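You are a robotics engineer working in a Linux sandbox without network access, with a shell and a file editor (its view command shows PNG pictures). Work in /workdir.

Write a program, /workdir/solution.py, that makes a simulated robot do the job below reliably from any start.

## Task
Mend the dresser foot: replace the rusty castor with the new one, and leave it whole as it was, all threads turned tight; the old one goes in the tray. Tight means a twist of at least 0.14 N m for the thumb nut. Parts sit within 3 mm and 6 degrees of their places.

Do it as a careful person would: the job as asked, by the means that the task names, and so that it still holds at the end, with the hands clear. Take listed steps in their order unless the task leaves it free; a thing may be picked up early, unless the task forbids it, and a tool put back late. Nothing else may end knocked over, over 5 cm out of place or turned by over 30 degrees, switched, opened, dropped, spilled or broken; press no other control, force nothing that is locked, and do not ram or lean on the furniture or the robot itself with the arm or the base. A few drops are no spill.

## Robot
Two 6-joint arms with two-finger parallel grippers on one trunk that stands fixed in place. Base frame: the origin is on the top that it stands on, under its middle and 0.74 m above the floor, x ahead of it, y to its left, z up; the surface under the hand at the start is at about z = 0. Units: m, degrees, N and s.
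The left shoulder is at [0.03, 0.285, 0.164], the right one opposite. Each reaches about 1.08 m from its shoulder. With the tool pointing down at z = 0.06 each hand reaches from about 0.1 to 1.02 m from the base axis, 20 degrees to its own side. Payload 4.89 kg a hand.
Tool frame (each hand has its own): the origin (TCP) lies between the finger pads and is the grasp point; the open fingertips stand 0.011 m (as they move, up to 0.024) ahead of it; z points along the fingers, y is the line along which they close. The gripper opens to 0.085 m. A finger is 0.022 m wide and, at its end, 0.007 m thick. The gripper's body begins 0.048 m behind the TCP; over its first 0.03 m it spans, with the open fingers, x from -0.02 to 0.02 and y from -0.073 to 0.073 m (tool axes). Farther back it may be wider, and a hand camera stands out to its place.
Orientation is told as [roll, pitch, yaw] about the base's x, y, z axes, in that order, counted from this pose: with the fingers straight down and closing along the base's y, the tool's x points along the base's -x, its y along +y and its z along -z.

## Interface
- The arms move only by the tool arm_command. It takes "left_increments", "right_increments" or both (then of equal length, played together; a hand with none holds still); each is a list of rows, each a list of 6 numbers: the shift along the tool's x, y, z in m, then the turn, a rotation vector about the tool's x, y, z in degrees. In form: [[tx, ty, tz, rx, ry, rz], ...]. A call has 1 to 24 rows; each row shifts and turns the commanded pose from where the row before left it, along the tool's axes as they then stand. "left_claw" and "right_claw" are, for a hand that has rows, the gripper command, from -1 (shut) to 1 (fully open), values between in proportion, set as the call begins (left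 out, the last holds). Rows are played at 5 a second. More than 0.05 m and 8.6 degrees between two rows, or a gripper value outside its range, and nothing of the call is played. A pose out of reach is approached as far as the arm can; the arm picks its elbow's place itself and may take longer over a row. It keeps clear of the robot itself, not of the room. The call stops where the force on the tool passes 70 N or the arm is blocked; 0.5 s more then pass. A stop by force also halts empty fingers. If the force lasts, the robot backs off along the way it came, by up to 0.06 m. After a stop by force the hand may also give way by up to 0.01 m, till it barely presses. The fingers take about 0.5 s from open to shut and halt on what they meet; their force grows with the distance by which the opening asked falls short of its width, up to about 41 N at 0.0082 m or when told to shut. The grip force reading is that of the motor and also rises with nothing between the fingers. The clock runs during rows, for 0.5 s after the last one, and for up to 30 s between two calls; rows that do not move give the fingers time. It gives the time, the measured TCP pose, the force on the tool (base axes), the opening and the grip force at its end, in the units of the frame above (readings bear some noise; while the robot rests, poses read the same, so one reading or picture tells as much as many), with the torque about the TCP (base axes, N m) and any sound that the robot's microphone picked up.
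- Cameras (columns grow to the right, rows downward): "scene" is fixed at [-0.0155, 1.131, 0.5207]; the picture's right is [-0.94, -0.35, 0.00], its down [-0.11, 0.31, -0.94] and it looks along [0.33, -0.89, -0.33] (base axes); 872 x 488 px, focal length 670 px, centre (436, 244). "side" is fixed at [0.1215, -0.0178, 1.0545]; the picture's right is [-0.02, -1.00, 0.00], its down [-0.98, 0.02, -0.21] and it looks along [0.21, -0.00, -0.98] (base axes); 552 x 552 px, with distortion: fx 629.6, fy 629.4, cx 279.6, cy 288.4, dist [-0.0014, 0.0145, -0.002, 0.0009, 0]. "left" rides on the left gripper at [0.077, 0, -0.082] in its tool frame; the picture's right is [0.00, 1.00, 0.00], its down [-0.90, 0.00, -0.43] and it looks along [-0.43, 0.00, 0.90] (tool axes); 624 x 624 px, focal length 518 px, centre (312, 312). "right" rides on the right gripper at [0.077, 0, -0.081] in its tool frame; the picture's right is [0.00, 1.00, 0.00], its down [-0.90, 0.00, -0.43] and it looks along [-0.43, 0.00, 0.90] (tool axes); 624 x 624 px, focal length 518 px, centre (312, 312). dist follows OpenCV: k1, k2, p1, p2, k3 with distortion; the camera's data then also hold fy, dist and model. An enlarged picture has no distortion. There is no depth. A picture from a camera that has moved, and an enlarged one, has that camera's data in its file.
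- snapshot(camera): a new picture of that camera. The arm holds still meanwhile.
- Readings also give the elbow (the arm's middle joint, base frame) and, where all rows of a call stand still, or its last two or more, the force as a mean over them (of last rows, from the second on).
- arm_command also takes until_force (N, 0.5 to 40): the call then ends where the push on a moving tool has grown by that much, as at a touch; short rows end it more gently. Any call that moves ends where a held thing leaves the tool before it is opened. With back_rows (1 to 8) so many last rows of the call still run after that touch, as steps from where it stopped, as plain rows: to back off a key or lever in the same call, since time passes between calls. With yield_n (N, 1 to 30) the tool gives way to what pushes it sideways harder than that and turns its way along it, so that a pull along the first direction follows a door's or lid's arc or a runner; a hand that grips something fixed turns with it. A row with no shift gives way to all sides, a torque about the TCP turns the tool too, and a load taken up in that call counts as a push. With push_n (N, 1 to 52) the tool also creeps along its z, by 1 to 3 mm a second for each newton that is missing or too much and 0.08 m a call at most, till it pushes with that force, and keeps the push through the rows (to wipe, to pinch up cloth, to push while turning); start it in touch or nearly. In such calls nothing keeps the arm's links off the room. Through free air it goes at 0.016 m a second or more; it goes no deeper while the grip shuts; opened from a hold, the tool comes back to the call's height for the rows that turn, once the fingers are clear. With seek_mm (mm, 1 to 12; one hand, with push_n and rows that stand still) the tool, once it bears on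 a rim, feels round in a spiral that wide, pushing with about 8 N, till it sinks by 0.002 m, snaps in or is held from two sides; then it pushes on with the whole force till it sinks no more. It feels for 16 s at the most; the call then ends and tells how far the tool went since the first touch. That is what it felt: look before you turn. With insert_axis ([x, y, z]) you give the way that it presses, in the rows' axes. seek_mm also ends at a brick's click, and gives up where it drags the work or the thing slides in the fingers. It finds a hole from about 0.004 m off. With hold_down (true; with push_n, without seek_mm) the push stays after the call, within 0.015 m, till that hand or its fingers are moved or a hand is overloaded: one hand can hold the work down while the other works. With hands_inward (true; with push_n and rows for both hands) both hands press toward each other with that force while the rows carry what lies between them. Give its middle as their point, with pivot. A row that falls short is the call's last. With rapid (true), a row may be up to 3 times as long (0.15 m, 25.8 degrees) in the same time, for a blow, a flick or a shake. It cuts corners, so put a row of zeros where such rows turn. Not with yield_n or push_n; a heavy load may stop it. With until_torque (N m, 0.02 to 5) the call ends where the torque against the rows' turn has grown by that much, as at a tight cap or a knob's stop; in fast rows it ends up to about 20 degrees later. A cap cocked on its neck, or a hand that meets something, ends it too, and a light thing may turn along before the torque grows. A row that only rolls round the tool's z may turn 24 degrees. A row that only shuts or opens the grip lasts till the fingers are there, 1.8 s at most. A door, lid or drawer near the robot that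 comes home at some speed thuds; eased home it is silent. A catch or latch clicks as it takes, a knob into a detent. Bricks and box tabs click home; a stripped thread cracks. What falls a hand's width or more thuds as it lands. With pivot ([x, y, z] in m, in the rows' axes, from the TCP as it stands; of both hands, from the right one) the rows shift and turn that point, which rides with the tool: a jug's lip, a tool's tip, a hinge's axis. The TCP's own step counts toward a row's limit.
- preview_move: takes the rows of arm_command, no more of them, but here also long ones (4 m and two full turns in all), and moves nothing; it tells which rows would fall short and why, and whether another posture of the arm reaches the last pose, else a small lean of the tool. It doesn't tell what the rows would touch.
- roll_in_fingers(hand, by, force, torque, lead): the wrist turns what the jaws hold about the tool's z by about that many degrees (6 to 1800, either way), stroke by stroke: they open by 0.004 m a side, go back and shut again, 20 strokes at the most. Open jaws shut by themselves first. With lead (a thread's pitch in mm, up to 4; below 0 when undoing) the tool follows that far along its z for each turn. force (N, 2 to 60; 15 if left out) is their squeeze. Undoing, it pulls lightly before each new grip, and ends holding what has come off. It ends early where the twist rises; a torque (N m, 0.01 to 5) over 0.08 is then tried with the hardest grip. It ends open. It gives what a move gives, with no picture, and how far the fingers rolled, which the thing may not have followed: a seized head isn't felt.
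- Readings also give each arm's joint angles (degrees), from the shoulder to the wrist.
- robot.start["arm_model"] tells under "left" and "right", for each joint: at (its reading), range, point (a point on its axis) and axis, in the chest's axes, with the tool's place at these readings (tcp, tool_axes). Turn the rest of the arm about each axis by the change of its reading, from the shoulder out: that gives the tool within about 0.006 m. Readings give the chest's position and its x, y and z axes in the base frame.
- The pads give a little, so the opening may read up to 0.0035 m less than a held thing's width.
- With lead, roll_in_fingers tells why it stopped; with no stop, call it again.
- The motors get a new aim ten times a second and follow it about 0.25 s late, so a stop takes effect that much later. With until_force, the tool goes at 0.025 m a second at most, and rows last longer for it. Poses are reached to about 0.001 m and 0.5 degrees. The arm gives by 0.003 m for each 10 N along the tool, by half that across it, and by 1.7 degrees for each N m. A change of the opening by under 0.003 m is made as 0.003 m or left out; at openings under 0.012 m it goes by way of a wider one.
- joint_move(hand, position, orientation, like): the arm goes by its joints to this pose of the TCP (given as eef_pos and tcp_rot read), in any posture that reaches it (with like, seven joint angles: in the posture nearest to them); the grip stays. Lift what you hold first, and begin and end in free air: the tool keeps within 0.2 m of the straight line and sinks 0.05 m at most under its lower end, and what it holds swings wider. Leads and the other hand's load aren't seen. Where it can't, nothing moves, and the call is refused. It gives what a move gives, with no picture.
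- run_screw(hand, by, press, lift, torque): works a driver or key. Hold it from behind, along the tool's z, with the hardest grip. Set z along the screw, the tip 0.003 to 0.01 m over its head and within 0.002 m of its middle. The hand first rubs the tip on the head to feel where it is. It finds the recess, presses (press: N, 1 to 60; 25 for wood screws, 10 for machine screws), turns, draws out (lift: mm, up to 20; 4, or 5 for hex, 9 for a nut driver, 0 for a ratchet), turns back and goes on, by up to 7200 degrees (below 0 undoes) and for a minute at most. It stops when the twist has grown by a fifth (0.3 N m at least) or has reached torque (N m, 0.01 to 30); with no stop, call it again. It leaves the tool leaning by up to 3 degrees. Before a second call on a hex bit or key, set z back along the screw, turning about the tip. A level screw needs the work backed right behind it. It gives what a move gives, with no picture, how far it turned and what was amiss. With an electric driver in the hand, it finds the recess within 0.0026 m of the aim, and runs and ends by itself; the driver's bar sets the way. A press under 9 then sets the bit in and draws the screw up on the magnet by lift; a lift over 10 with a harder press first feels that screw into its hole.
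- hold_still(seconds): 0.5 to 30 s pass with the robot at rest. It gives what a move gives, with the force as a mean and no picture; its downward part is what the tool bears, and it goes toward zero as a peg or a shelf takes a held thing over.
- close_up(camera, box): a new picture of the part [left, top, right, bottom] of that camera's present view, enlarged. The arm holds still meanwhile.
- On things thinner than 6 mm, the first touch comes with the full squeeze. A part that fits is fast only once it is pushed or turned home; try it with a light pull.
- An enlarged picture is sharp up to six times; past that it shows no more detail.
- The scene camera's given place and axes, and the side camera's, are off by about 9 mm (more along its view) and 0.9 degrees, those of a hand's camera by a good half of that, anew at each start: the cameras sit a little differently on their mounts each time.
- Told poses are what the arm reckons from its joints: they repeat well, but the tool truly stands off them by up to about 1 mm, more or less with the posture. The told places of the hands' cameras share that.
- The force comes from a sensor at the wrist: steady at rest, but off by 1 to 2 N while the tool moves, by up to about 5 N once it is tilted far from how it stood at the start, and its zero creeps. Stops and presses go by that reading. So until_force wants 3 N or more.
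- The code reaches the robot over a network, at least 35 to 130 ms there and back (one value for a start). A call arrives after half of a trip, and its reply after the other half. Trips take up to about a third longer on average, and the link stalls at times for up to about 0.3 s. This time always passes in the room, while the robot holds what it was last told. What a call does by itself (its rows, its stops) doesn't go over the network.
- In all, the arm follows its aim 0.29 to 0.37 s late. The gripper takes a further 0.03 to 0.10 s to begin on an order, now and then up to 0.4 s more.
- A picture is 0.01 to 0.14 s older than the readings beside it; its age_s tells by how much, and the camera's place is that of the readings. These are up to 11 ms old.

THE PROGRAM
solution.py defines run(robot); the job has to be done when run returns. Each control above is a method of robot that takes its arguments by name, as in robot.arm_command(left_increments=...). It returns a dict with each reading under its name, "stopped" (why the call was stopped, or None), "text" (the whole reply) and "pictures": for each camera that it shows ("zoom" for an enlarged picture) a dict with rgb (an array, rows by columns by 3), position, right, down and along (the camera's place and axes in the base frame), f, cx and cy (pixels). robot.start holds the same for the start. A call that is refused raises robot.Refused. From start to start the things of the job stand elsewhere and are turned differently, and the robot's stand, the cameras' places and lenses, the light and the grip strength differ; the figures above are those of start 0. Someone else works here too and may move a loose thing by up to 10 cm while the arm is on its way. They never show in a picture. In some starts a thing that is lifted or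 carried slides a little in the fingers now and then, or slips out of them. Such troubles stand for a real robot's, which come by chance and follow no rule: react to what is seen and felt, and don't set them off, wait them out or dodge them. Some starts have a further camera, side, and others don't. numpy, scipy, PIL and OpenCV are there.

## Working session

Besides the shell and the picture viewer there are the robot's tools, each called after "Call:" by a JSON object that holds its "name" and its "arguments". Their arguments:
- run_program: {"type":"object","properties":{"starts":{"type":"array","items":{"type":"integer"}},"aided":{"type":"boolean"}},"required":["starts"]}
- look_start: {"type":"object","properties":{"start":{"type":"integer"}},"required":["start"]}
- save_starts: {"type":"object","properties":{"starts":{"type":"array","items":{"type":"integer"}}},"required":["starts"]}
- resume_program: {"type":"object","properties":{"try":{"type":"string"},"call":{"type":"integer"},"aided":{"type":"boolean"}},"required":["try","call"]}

Start 0 reads:
time: 0.0
left_eef_pos: [0.5795, 0.167, 0.3228]
left_tcp_rot: [0.0, 0.0, 0.0]
left_ft_force: [-0.2, -0.2, -0.4]
left_torque: [0.03, -0.02, 0.0]
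left_finger_gap: 0.0852
left_gripper_force: 0.0
left_joint angles: [12.6, 9.5, 0.0, 83.2, 92.7, 90.0, 12.5]
left_elbow: [0.1271, 0.3979, 0.5831]
right_eef_pos: [0.5196, -0.3006, 0.2953]
right_tcp_rot: [-0.1, 0.1, 0.1]
right_ft_force: [0.2, -0.1, 0.4]
right_torque: [0.01, 0.02, 0.0]
right_finger_gap: 0.0852
right_gripper_force: 0.1
right_joint angles: [-1.8, -4.4, 0.0, 101.8, 97.3, 90.1, -1.9]
right_elbow: [0.0271, -0.412, 0.588]
chest position: [0.0, 0.0, 0.1641]
chest axes: [[1.0, 0.0, 0.0], [0.0, 1.0, 0.0], [0.0, 0.0, 1.0]]
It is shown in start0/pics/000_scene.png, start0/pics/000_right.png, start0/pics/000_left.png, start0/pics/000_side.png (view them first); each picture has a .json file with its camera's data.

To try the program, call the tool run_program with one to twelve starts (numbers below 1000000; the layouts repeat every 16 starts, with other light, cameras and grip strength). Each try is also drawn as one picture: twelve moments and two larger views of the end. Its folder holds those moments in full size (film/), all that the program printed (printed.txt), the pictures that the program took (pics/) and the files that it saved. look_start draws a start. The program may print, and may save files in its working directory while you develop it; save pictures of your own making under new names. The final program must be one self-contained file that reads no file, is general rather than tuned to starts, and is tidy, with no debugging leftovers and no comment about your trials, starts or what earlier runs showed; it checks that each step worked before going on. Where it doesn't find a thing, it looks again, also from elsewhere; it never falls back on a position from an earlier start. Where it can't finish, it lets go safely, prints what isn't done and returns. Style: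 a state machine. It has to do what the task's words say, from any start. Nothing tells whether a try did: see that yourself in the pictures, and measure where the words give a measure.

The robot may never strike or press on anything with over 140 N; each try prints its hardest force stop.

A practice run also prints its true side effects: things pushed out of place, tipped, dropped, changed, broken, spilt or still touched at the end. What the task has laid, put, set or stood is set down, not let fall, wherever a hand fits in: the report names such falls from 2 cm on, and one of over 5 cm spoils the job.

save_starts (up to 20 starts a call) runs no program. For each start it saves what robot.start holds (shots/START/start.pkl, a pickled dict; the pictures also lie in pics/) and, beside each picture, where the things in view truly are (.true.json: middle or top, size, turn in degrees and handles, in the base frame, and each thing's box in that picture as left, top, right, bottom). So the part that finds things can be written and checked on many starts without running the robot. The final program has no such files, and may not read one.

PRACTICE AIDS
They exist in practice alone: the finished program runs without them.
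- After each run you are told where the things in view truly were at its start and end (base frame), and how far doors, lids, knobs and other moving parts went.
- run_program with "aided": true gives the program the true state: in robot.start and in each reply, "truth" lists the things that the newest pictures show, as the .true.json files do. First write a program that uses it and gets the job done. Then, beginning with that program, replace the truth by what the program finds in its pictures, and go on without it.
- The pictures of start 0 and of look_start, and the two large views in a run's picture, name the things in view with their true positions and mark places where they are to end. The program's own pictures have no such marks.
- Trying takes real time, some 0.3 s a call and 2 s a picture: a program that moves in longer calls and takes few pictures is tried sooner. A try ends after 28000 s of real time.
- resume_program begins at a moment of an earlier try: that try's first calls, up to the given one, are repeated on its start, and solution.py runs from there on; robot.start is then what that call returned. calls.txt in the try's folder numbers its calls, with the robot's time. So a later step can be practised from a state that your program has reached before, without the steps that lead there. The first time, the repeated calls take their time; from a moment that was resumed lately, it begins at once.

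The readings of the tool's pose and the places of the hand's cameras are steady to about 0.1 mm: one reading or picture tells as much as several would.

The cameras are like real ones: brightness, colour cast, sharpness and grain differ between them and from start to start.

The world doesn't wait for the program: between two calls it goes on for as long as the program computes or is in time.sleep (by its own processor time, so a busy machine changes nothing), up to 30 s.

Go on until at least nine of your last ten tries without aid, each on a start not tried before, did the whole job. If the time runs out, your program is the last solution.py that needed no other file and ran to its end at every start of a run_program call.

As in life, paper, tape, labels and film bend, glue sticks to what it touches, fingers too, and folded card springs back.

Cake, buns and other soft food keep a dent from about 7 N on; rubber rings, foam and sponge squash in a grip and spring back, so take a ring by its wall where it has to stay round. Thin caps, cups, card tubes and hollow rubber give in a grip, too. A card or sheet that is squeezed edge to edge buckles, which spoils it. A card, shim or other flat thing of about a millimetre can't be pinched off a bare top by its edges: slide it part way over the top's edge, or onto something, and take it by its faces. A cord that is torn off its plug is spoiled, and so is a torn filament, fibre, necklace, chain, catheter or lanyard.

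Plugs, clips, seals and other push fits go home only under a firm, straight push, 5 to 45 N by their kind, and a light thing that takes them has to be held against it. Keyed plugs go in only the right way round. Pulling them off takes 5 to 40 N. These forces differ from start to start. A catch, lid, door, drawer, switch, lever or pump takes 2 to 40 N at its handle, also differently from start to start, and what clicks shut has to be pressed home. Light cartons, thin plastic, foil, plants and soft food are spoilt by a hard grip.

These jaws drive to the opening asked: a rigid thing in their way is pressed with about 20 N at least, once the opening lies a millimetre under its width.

```bash
cd /workdir; ls -laR . | head -60; cat start0/pics/*.json; nproc; python3 -c "import cv2, scipy, numpy, sys; print(cv2.__version__, scipy.__version__, numpy.__version__, sys.version)"
```

```text
.:
total 16
drwxr-xr-x  4 agent agent 4096 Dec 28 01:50 .
drwxr-xr-x 22 root  root  4096 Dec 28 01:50 ..
drwxr-xr-x  2 agent agent 4096 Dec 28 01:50 pics
drwxr-xr-x  3 agent agent 4096 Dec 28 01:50 start0

./pics:
total 8
drwxr-xr-x 2 agent agent 4096 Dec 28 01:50 .
drwxr-xr-x 4 agent agent 4096 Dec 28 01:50 ..

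./start0:
total 12
drwxr-xr-x 3 agent agent 4096 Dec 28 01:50 .
drwxr-xr-x 4 agent agent 4096 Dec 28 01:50 ..
drwxr-xr-x 2 agent agent 4096 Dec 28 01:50 pics

./start0/pics:
total 2016
drwxr-xr-x 2 agent agent   4096 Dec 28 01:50 .
drwxr-xr-x 3 agent agent   4096 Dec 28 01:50 ..
-rw-r--r-- 1 agent agent    194 Jan  1  1970 000_left.json
-rw-r--r-- 1 agent agent 523115 Jan  1  1970 000_left.png
-rw-r--r-- 1 agent agent    197 Jan  1  1970 000_right.json
-rw-r--r-- 1 agent agent 477900 Jan  1  1970 000_right.png
-rw-r--r-- 1 agent agent    198 Jan  1  1970 000_scene.json
-rw-r--r-- 1 agent agent 586795 Jan  1  1970 000_scene.png
-rw-r--r-- 1 agent agent    278 Jan  1  1970 000_side.json
-rw-r--r-- 1 agent agent 444999 Jan  1  1970 000_side.png
{"position": [0.5023, 0.1671, 0.4039], "right": [0.0005, 1.0, -0.0009], "down": [0.9016, -0.0, 0.4328], "along": [0.4328, -0.0011, -0.9016], "f": 518.5, "cx": 312.0, "cy": 312.0, "age_s": 0.046}{"position": [0.4424, -0.3006, 0.3757], "right": [-0.0021, 1.0, -0.0018], "down": [0.9021, 0.0027, 0.4314], "along": [0.4314, -0.0007, -0.9021], "f": 518.5, "cx": 312.0, "cy": 312.0, "age_s": 0.04}{"position": [-0.0155, 1.131, 0.5207], "right": [-0.9384, -0.3456, 0.0], "down": [-0.1141, 0.3097, -0.944], "along": [0.3262, -0.8858, -0.3301], "f": 670.4, "cx": 436.0, "cy": 244.0, "age_s": 0.032}{"position": [0.1215, -0.0178, 1.0545], "right": [-0.0177, -0.9998, 0.0], "down": [-0.9773, 0.0173, -0.2112], "along": [0.2112, -0.0037, -0.9774], "f": 629.6, "cx": 279.6, "cy": 288.4, "fy": 629.4, "dist": [-0.0014, 0.0145, -0.002, 0.0009, 0], "model": "radial", "age_s": 0.052}2
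4.12.0 1.16.1 2.3.5 3.13.15 (main, Aug  5 2026, 12:25:43) [GCC 15.3.0]
```

View /workdir/start0/pics/000_scene.png

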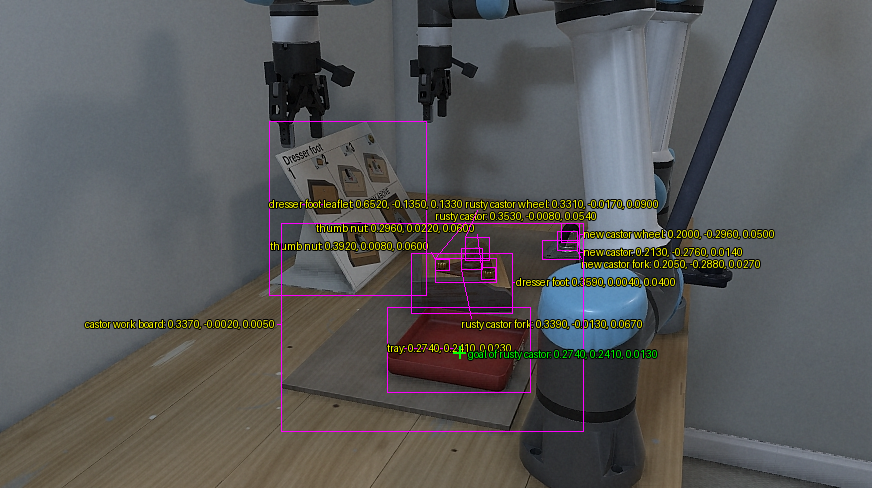

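View /workdir/start0/pics/000_right.png

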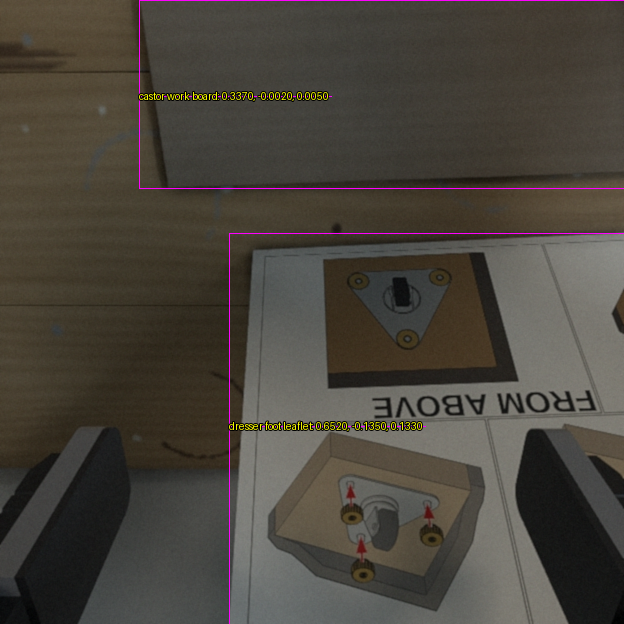

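View /workdir/start0/pics/000_left.png

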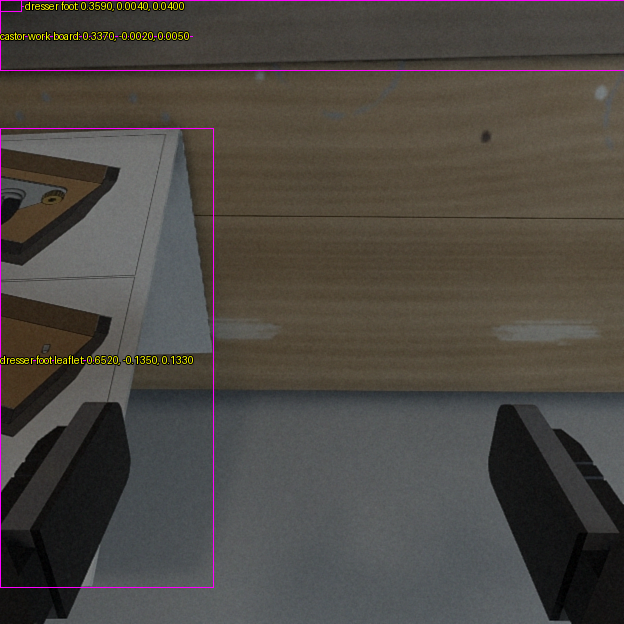

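View /workdir/start0/pics/000_side.png

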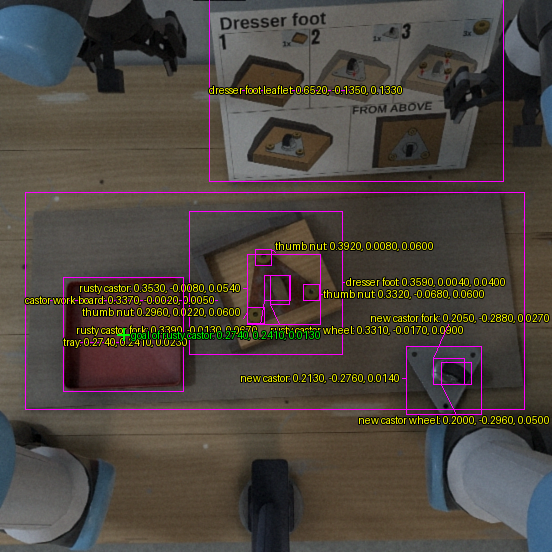

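Call:
{"name": "save_starts", "arguments": {"starts": [0,1,2,3,4,5,6,7,8,9,10,11,12,13,14,15]}}

```text
shots/0: start.pkl, pics/000_scene.true.json, pics/000_right.true.json, pics/000_left.true.json, pics/000_side.true.json
shots/1: start.pkl, pics/000_scene.true.json, pics/000_right.true.json, pics/000_left.true.json, pics/000_side.true.json
shots/2: start.pkl, pics/000_scene.true.json, pics/000_right.true.json, pics/000_left.true.json, pics/000_side.true.json
shots/3: start.pkl, pics/000_scene.true.json, pics/000_right.true.json, pics/000_left.true.json, pics/000_side.true.json
shots/4: start.pkl, pics/000_scene.true.json, pics/000_right.true.json, pics/000_left.true.json, pics/000_side.true.json
shots/5: start.pkl, pics/000_scene.true.json, pics/000_right.true.json, pics/000_left.true.json, pics/000_side.true.json
shots/6: start.pkl, pics/000_scene.true.json, pics/000_right.true.json, pics/000_left.true.json, pics/000_side.true.json
shots/7: start.pkl, pics/000_scene.true.json, pics/000_right.true.json, pics/000_left.true.json, pics/000_side.true.json
shots/8: start.pkl, pics/000_scene.true.json, pics/000_right.true.json, pics/000_left.true.json, pics/000_side.true.json
shots/9: start.pkl, pics/000_scene.true.json, pics/000_right.true.json, pics/000_left.true.json, pics/000_side.true.json
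shots/10: start.pkl, pics/000_scene.true.json, pics/000_right.true.json, pics/000_left.true.json, pics/000_side.true.json
shots/11: start.pkl, pics/000_scene.true.json, pics/000_right.true.json, pics/000_left.true.json, pics/000_side.true.json
shots/12: start.pkl, pics/000_scene.true.json, pics/000_right.true.json, pics/000_left.true.json, pics/000_side.true.json
shots/13: start.pkl, pics/000_scene.true.json, pics/000_right.true.json, pics/000_left.true.json, pics/000_side.true.json
shots/14: start.pkl, pics/000_scene.true.json, pics/000_right.true.json, pics/000_left.true.json, pics/000_side.true.json
shots/15: start.pkl, pics/000_scene.true.json, pics/000_right.true.json, pics/000_left.true.json, pics/000_side.true.json
```

```bash
cd /workdir; ls shots/0 shots/0/pics; cat shots/0/pics/000_side.true.json; echo; python3 -c "
import pickle
d=pickle.load(open('shots/0/start.pkl','rb'))
for k,v in d.items():
    if k=='pictures':
        for c,p in v.items(): print(c,{a:(b if a!='rgb' else (b.shape,b.dtype)) for a,b in p.items()})
    else: print(k,repr(v))
"
```

```text
shots/0:
pics
start.pkl

shots/0/pics:
000_left.json
000_left.png
000_left.true.json
000_right.json
000_right.png
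000_right.true.json
000_scene.json
000_scene.png
000_scene.true.json
000_side.json
000_side.png
000_side.true.json
{"time_s": 0.0, "things": [{"name": "dresser foot", "centre": [0.359, 0.004, 0.04], "size": [0.198, 0.178, 0.062], "yaw": -68.0, "tilt": 0, "foot_top_z": [0.009, 0.071], "box": [189, 211, 342, 354]}, {"name": "new castor", "centre": [0.213, -0.276, 0.014], "size": [0.125, 0.112, 0.009], "yaw": -32.0, "tilt": 0, "foot_top_z": [0.009, 0.018], "box": [406, 346, 481, 414]}, {"name": "thumb nut", "centre": [0.392, 0.008, 0.06], "size": [0.025, 0.025, 0.015], "yaw": -68.0, "tilt": 0, "foot_top_z": [0.052, 0.067], "box": [255, 249, 271, 265]}, {"name": "thumb nut", "centre": [0.296, 0.022, 0.06], "size": [0.025, 0.025, 0.015], "yaw": -68.0, "tilt": 0, "foot_top_z": [0.052, 0.067], "box": [247, 307, 264, 323]}, {"name": "thumb nut", "centre": [0.332, -0.068, 0.06], "size": [0.025, 0.025, 0.015], "yaw": -68.0, "tilt": 0, "foot_top_z": [0.052, 0.067], "box": [303, 284, 319, 300]}, {"name": "rusty castor", "centre": [0.353, -0.008, 0.054], "size": [0.125, 0.112, 0.009], "yaw": -68.0, "tilt": 0, "foot_top_z": [0.049, 0.058], "box": [247, 254, 320, 324]}, {"name": "scrap tray", "top": [0.274, 0.241, 0.013], "size": [0.184, 0.174], "yaw": -88.0}, {"name": "dresser foot leaflet", "centre": [0.652, -0.135, 0.133], "size": [0.42, 0.193, 0.265], "yaw": -87.0, "tilt": 0, "foot_top_z": [0.0, 0.265], "box": [209, -1, 503, 181]}, {"name": "rusty castor wheel", "centre": [0.331, -0.017, 0.09], "moves": "turns", "axis": [0.37, -0.93, 0.0], "pivot": [0.331, -0.017, 0.09], "now": -0.0, "shut_open": [0.0, 360.0], "box": [270, 275, 289, 304]}, {"name": "rusty castor fork", "centre": [0.339, -0.013, 0.067], "moves": "turns", "axis": [0.0, 0.0, 1.0], "pivot": [0.34, -0.013, 0.061], "now":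 0.0, "shut_open": [0.0, 360.0], "box": [264, 275, 290, 300]}, {"name": "new castor wheel", "centre": [0.2, -0.296, 0.05], "moves": "turns", "axis": [0.85, -0.52, 0.0], "pivot": [0.2, -0.296, 0.05], "now": 0.0, "shut_open": [0.0, 360.0], "box": [441, 362, 471, 384]}, {"name": "new castor fork", "centre": [0.205, -0.288, 0.027], "moves": "turns", "axis": [0.0, 0.0, 1.0], "pivot": [0.206, -0.287, 0.021], "now": -0.0, "shut_open": [0.0, 360.0], "box": [433, 358, 464, 384]}, {"name": "castor work board", "centre": [0.337, -0.002, 0.005], "size": [0.82, 0.34, 0.009], "yaw": -88.0, "tilt": 0, "foot_top_z": [0.0, 0.009], "box": [25, 192, 524, 409]}, {"name": "tray", "centre": [0.274, 0.241, 0.023], "size": [0.19, 0.18, 0.028], "yaw": -88.0, "tilt": 0, "foot_top_z": [0.009, 0.037], "box": [63, 277, 183, 391]}]}
stopped None
text 'time: 0.0\nleft_eef_pos: [0.5795, 0.167, 0.3228]\nleft_tcp_rot: [0.0, 0.0, 0.0]\nleft_ft_force: [-0.2, -0.2, -0.4]\nleft_torque: [0.03, -0.02, 0.0]\nleft_finger_gap: 0.0852\nleft_gripper_force: 0.0\nleft_joint angles: [12.6, 9.5, 0.0, 83.2, 92.7, 90.0, 12.5]\nleft_elbow: [0.1271, 0.3979, 0.5831]\nright_eef_pos: [0.5196, -0.3006, 0.2953]\nright_tcp_rot: [-0.1, 0.1, 0.1]\nright_ft_force: [0.2, -0.1, 0.4]\nright_torque: [0.01, 0.02, 0.0]\nright_finger_gap: 0.0852\nright_gripper_force: 0.1\nright_joint angles: [-1.8, -4.4, 0.0, 101.8, 97.3, 90.1, -1.9]\nright_elbow: [0.0271, -0.412, 0.588]\nchest position: [0.0, 0.0, 0.1641]\nchest axes: [[1.0, 0.0, 0.0], [0.0, 1.0, 0.0], [0.0, 0.0, 1.0]]'
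time 0.0
left_eef_pos [0.5795, 0.167, 0.3228]
left_tcp_rot [0.0, 0.0, 0.0]
left_ft_force [-0.2, -0.2, -0.4]
left_torque [0.03, -0.02, 0.0]
left_finger_gap 0.0852
left_gripper_force 0.0
left_joint angles [12.6, 9.5, 0.0, 83.2, 92.7, 90.0, 12.5]
left_elbow [0.1271, 0.3979, 0.5831]
right_eef_pos [0.5196, -0.3006, 0.2953]
right_tcp_rot [-0.1, 0.1, 0.1]
right_ft_force [0.2, -0.1, 0.4]
right_torque [0.01, 0.02, 0.0]
right_finger_gap 0.0852
right_gripper_force 0.1
right_joint angles [-1.8, -4.4, 0.0, 101.8, 97.3, 90.1, -1.9]
right_elbow [0.0271, -0.412, 0.588]
chest position [0.0, 0.0, 0.1641]
chest axes [[1.0, 0.0, 0.0], [0.0, 1.0, 0.0], [0.0, 0.0, 1.0]]
scene {'position': array([-0.0155,  1.131 ,  0.5207]), 'right': array([-0.9384, -0.3456,  0.    ]), 'down': array([-0.1141,  0.3097, -0.944 ]), 'along': array([ 0.3262, -0.8858, -0.3301]), 'f': 670.4, 'cx': 436.0, 'cy': 244.0, 'age_s': 0.032, 'rgb': ((488, 872, 3), dtype('uint8'))}
right {'position': array([ 0.4424, -0.3006,  0.3757]), 'right': array([-0.0021,  1.    , -0.0018]), 'down': array([0.9021, 0.0027, 0.4314]), 'along': array([ 4.314e-01, -7.000e-04, -9.021e-01]), 'f': 518.5, 'cx': 312.0, 'cy': 312.0, 'age_s': 0.04, 'rgb': ((624, 624, 3), dtype('uint8'))}
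left {'position': array([0.5023, 0.1671, 0.4039]), 'right': array([ 5.e-04,  1.e+00, -9.e-04]), 'down': array([ 0.9016, -0.    ,  0.4328]), 'along': array([ 0.4328, -0.0011, -0.9016]), 'f': 518.5, 'cx': 312.0, 'cy': 312.0, 'age_s': 0.046, 'rgb': ((624, 624, 3), dtype('uint8'))}
side {'position': array([ 0.1215, -0.0178,  1.0545]), 'right': array([-0.0177, -0.9998,  0.    ]), 'down': array([-0.9773,  0.0173, -0.2112]), 'along': array([ 0.2112, -0.0037, -0.9774]), 'f': 629.6, 'cx': 279.6, 'cy': 288.4, 'fy': 629.4, 'dist': array([-0.0014,  0.0145, -0.002 ,  0.0009,  0.    ]), 'model': 'radial', 'age_s': 0.052, 'rgb': ((552, 552, 3), dtype('uint8'))}
arm_model {'left': {'at': [12.57, 9.5, 0.01, 83.15, 92.69, 90.0, 12.54], 'range': [[-170.0, 170.0], [-95.0, 112.0], [0.0, 0.0], [2.0, 164.0], [-66.0, 273.0], [-170.0, 170.0], [-175.0, 175.0]], 'point': [[0.06, 0.42, 0.0], [0.03, 0.2853, 0.0], [0.03, 0.2853, 0.0], [0.127, 0.3979, 0.4192], [0.5092, 0.3127, 0.401], [0.4815, 0.1887, 0.401], [0.5792, 0.167, 0.3011]], 'axis': [[0.0, 0.0, -1.0], [0.2176, 0.976, 0.0], [0.0, 0.0, 0.0], [0.2176, 0.976, 0.0], [-0.2176, -0.976, 0.0], [0.976, -0.2176, 0.0006], [-0.0005, 0.0002, 1.0]], 'slides': [False, False, False, False, False, False, False], 'tcp': [0.5793, 0.1669, 0.159], 'tool_axes': [[-1.0, 0.0005, -0.0005], [0.0005, 1.0, -0.0002], [0.0005, -0.0002, -1.0]]}, 'right': {'at': [-1.78, -4.45, 0.0, 101.77, 97.28, 90.07, -1.89], 'range': [[-170.0, 170.0], [-95.0, 112.0], [0.0, 0.0], [2.0, 164.0], [-66.0, 273.0], [-170.0, 170.0], [-175.0, 175.0]], 'point': [[0.06, -0.42, 0.0], [0.0643, -0.2821, 0.0], [0.0643, -0.2821, 0.0], [0.0273, -0.412, 0.4238], [0.4159, -0.4241, 0.3737], [0.4198, -0.2971, 0.3737], [0.5197, -0.3003, 0.2737]], 'axis': [[0.0, 0.0, 1.0], [0.0311, 0.9995, 0.0], [0.0, 0.0, 0.0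], [0.0311, 0.9995, 0.0], [-0.0311, -0.9995, 0.0], [-0.9995, 0.0311, 0.0009], [-0.001, -0.0011, -1.0]], 'slides': [False, False, False, False, False, False, False], 'tcp': [0.5196, -0.3005, 0.1316], 'tool_axes': [[-1.0, -0.0018, 0.001], [-0.0018, 1.0, -0.0011], [-0.001, -0.0011, -1.0]]}}
```

```bash
cd /workdir; mkdir -p dev; cat > dev/mont.py <<'E'
import pickle, numpy as np, cv2, sys
for cam,cols in (('side',4),('scene',3)):
    ims=[]
    for s in range(16):
        d=pickle.load(open(f'shots/{s}/start.pkl','rb'))
        if cam in d['pictures']:
            im=d['pictures'][cam]['rgb'][...,::-1].copy()
        else: im=np.zeros((552,552,3),np.uint8)
        p=d['pictures'].get(cam)
        if p: print(s,cam,im.shape,np.round(p['position'],2),p['f'])
        im=cv2.resize(im,(500,500) if cam=='side' else (654,366))
        cv2.putText(im,str(s),(5,25),0,1,(0,255,255),2)
        ims.append(im)
    while len(ims)%cols: ims.append(ims[0]*0)
    cv2.imwrite(f'dev/m_{cam}.png',np.vstack([np.hstack(ims[i:i+cols]) for i in range(0,len(ims),cols)]))
E
python3 dev/mont.py
```

```text
0 side (552, 552, 3) [ 0.12 -0.02  1.05] 629.6
1 side (552, 552, 3) [0.12 0.   1.04] 507.6
2 side (552, 552, 3) [-0.04  0.12  0.97] 508.5
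3 side (552, 552, 3) [ 0.02 -0.17  1.11] 559.5
4 side (552, 552, 3) [ 0.1  -0.17  1.03] 477.8
5 side (552, 552, 3) [0.15 0.05 1.05] 522.3
6 side (552, 552, 3) [0.01 0.02 1.09] 482.2
7 side (552, 552, 3) [ 0.08 -0.01  1.02] 571.6
8 side (552, 552, 3) [ 0.05 -0.1   1.  ] 541.2
9 side (552, 552, 3) [-0.01  0.01  0.98] 562.8
10 side (552, 552, 3) [-0.    0.12  0.99] 537.2
11 side (552, 552, 3) [ 0.05 -0.05  1.09] 485.1
12 side (552, 552, 3) [ 0.04 -0.05  1.07] 602.7
13 side (552, 552, 3) [0.11 0.01 1.09] 516.7
14 side (552, 552, 3) [-0.01  0.02  1.32] 759.9
15 side (552, 552, 3) [0.08 0.22 0.97] 501.9
0 scene (488, 872, 3) [-0.02  1.13  0.52] 670.4
1 scene (488, 872, 3) [0.02 0.74 0.41] 670.4
2 scene (488, 872, 3) [0.08 0.76 0.42] 557.2
3 scene (488, 872, 3) [0.02 0.75 0.5 ] 670.4
4 scene (488, 872, 3) [-0.08  0.92  0.42] 620.9
5 scene (488, 872, 3) [0.17 0.81 0.52] 553.7
6 scene (488, 872, 3) [-0.1   0.72  0.47] 670.4
7 scene (488, 872, 3) [0.04 0.77 0.49] 559.4
8 scene (488, 872, 3) [0.02 0.75 0.47] 558.9
9 scene (488, 872, 3) [0.19 0.82 0.51] 534.5
10 scene (488, 872, 3) [-0.06  0.7   0.53] 648.4
11 scene (488, 872, 3) [0.07 0.91 0.55] 597.3
12 scene (488, 872, 3) [0.15 1.21 0.43] 670.4
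13 scene (488, 872, 3) [0.07 0.94 0.33] 670.4
14 scene (488, 872, 3) [0.04 0.78 0.38] 584.8
15 scene (488, 872, 3) [-0.11  1.13  0.66] 670.4
```

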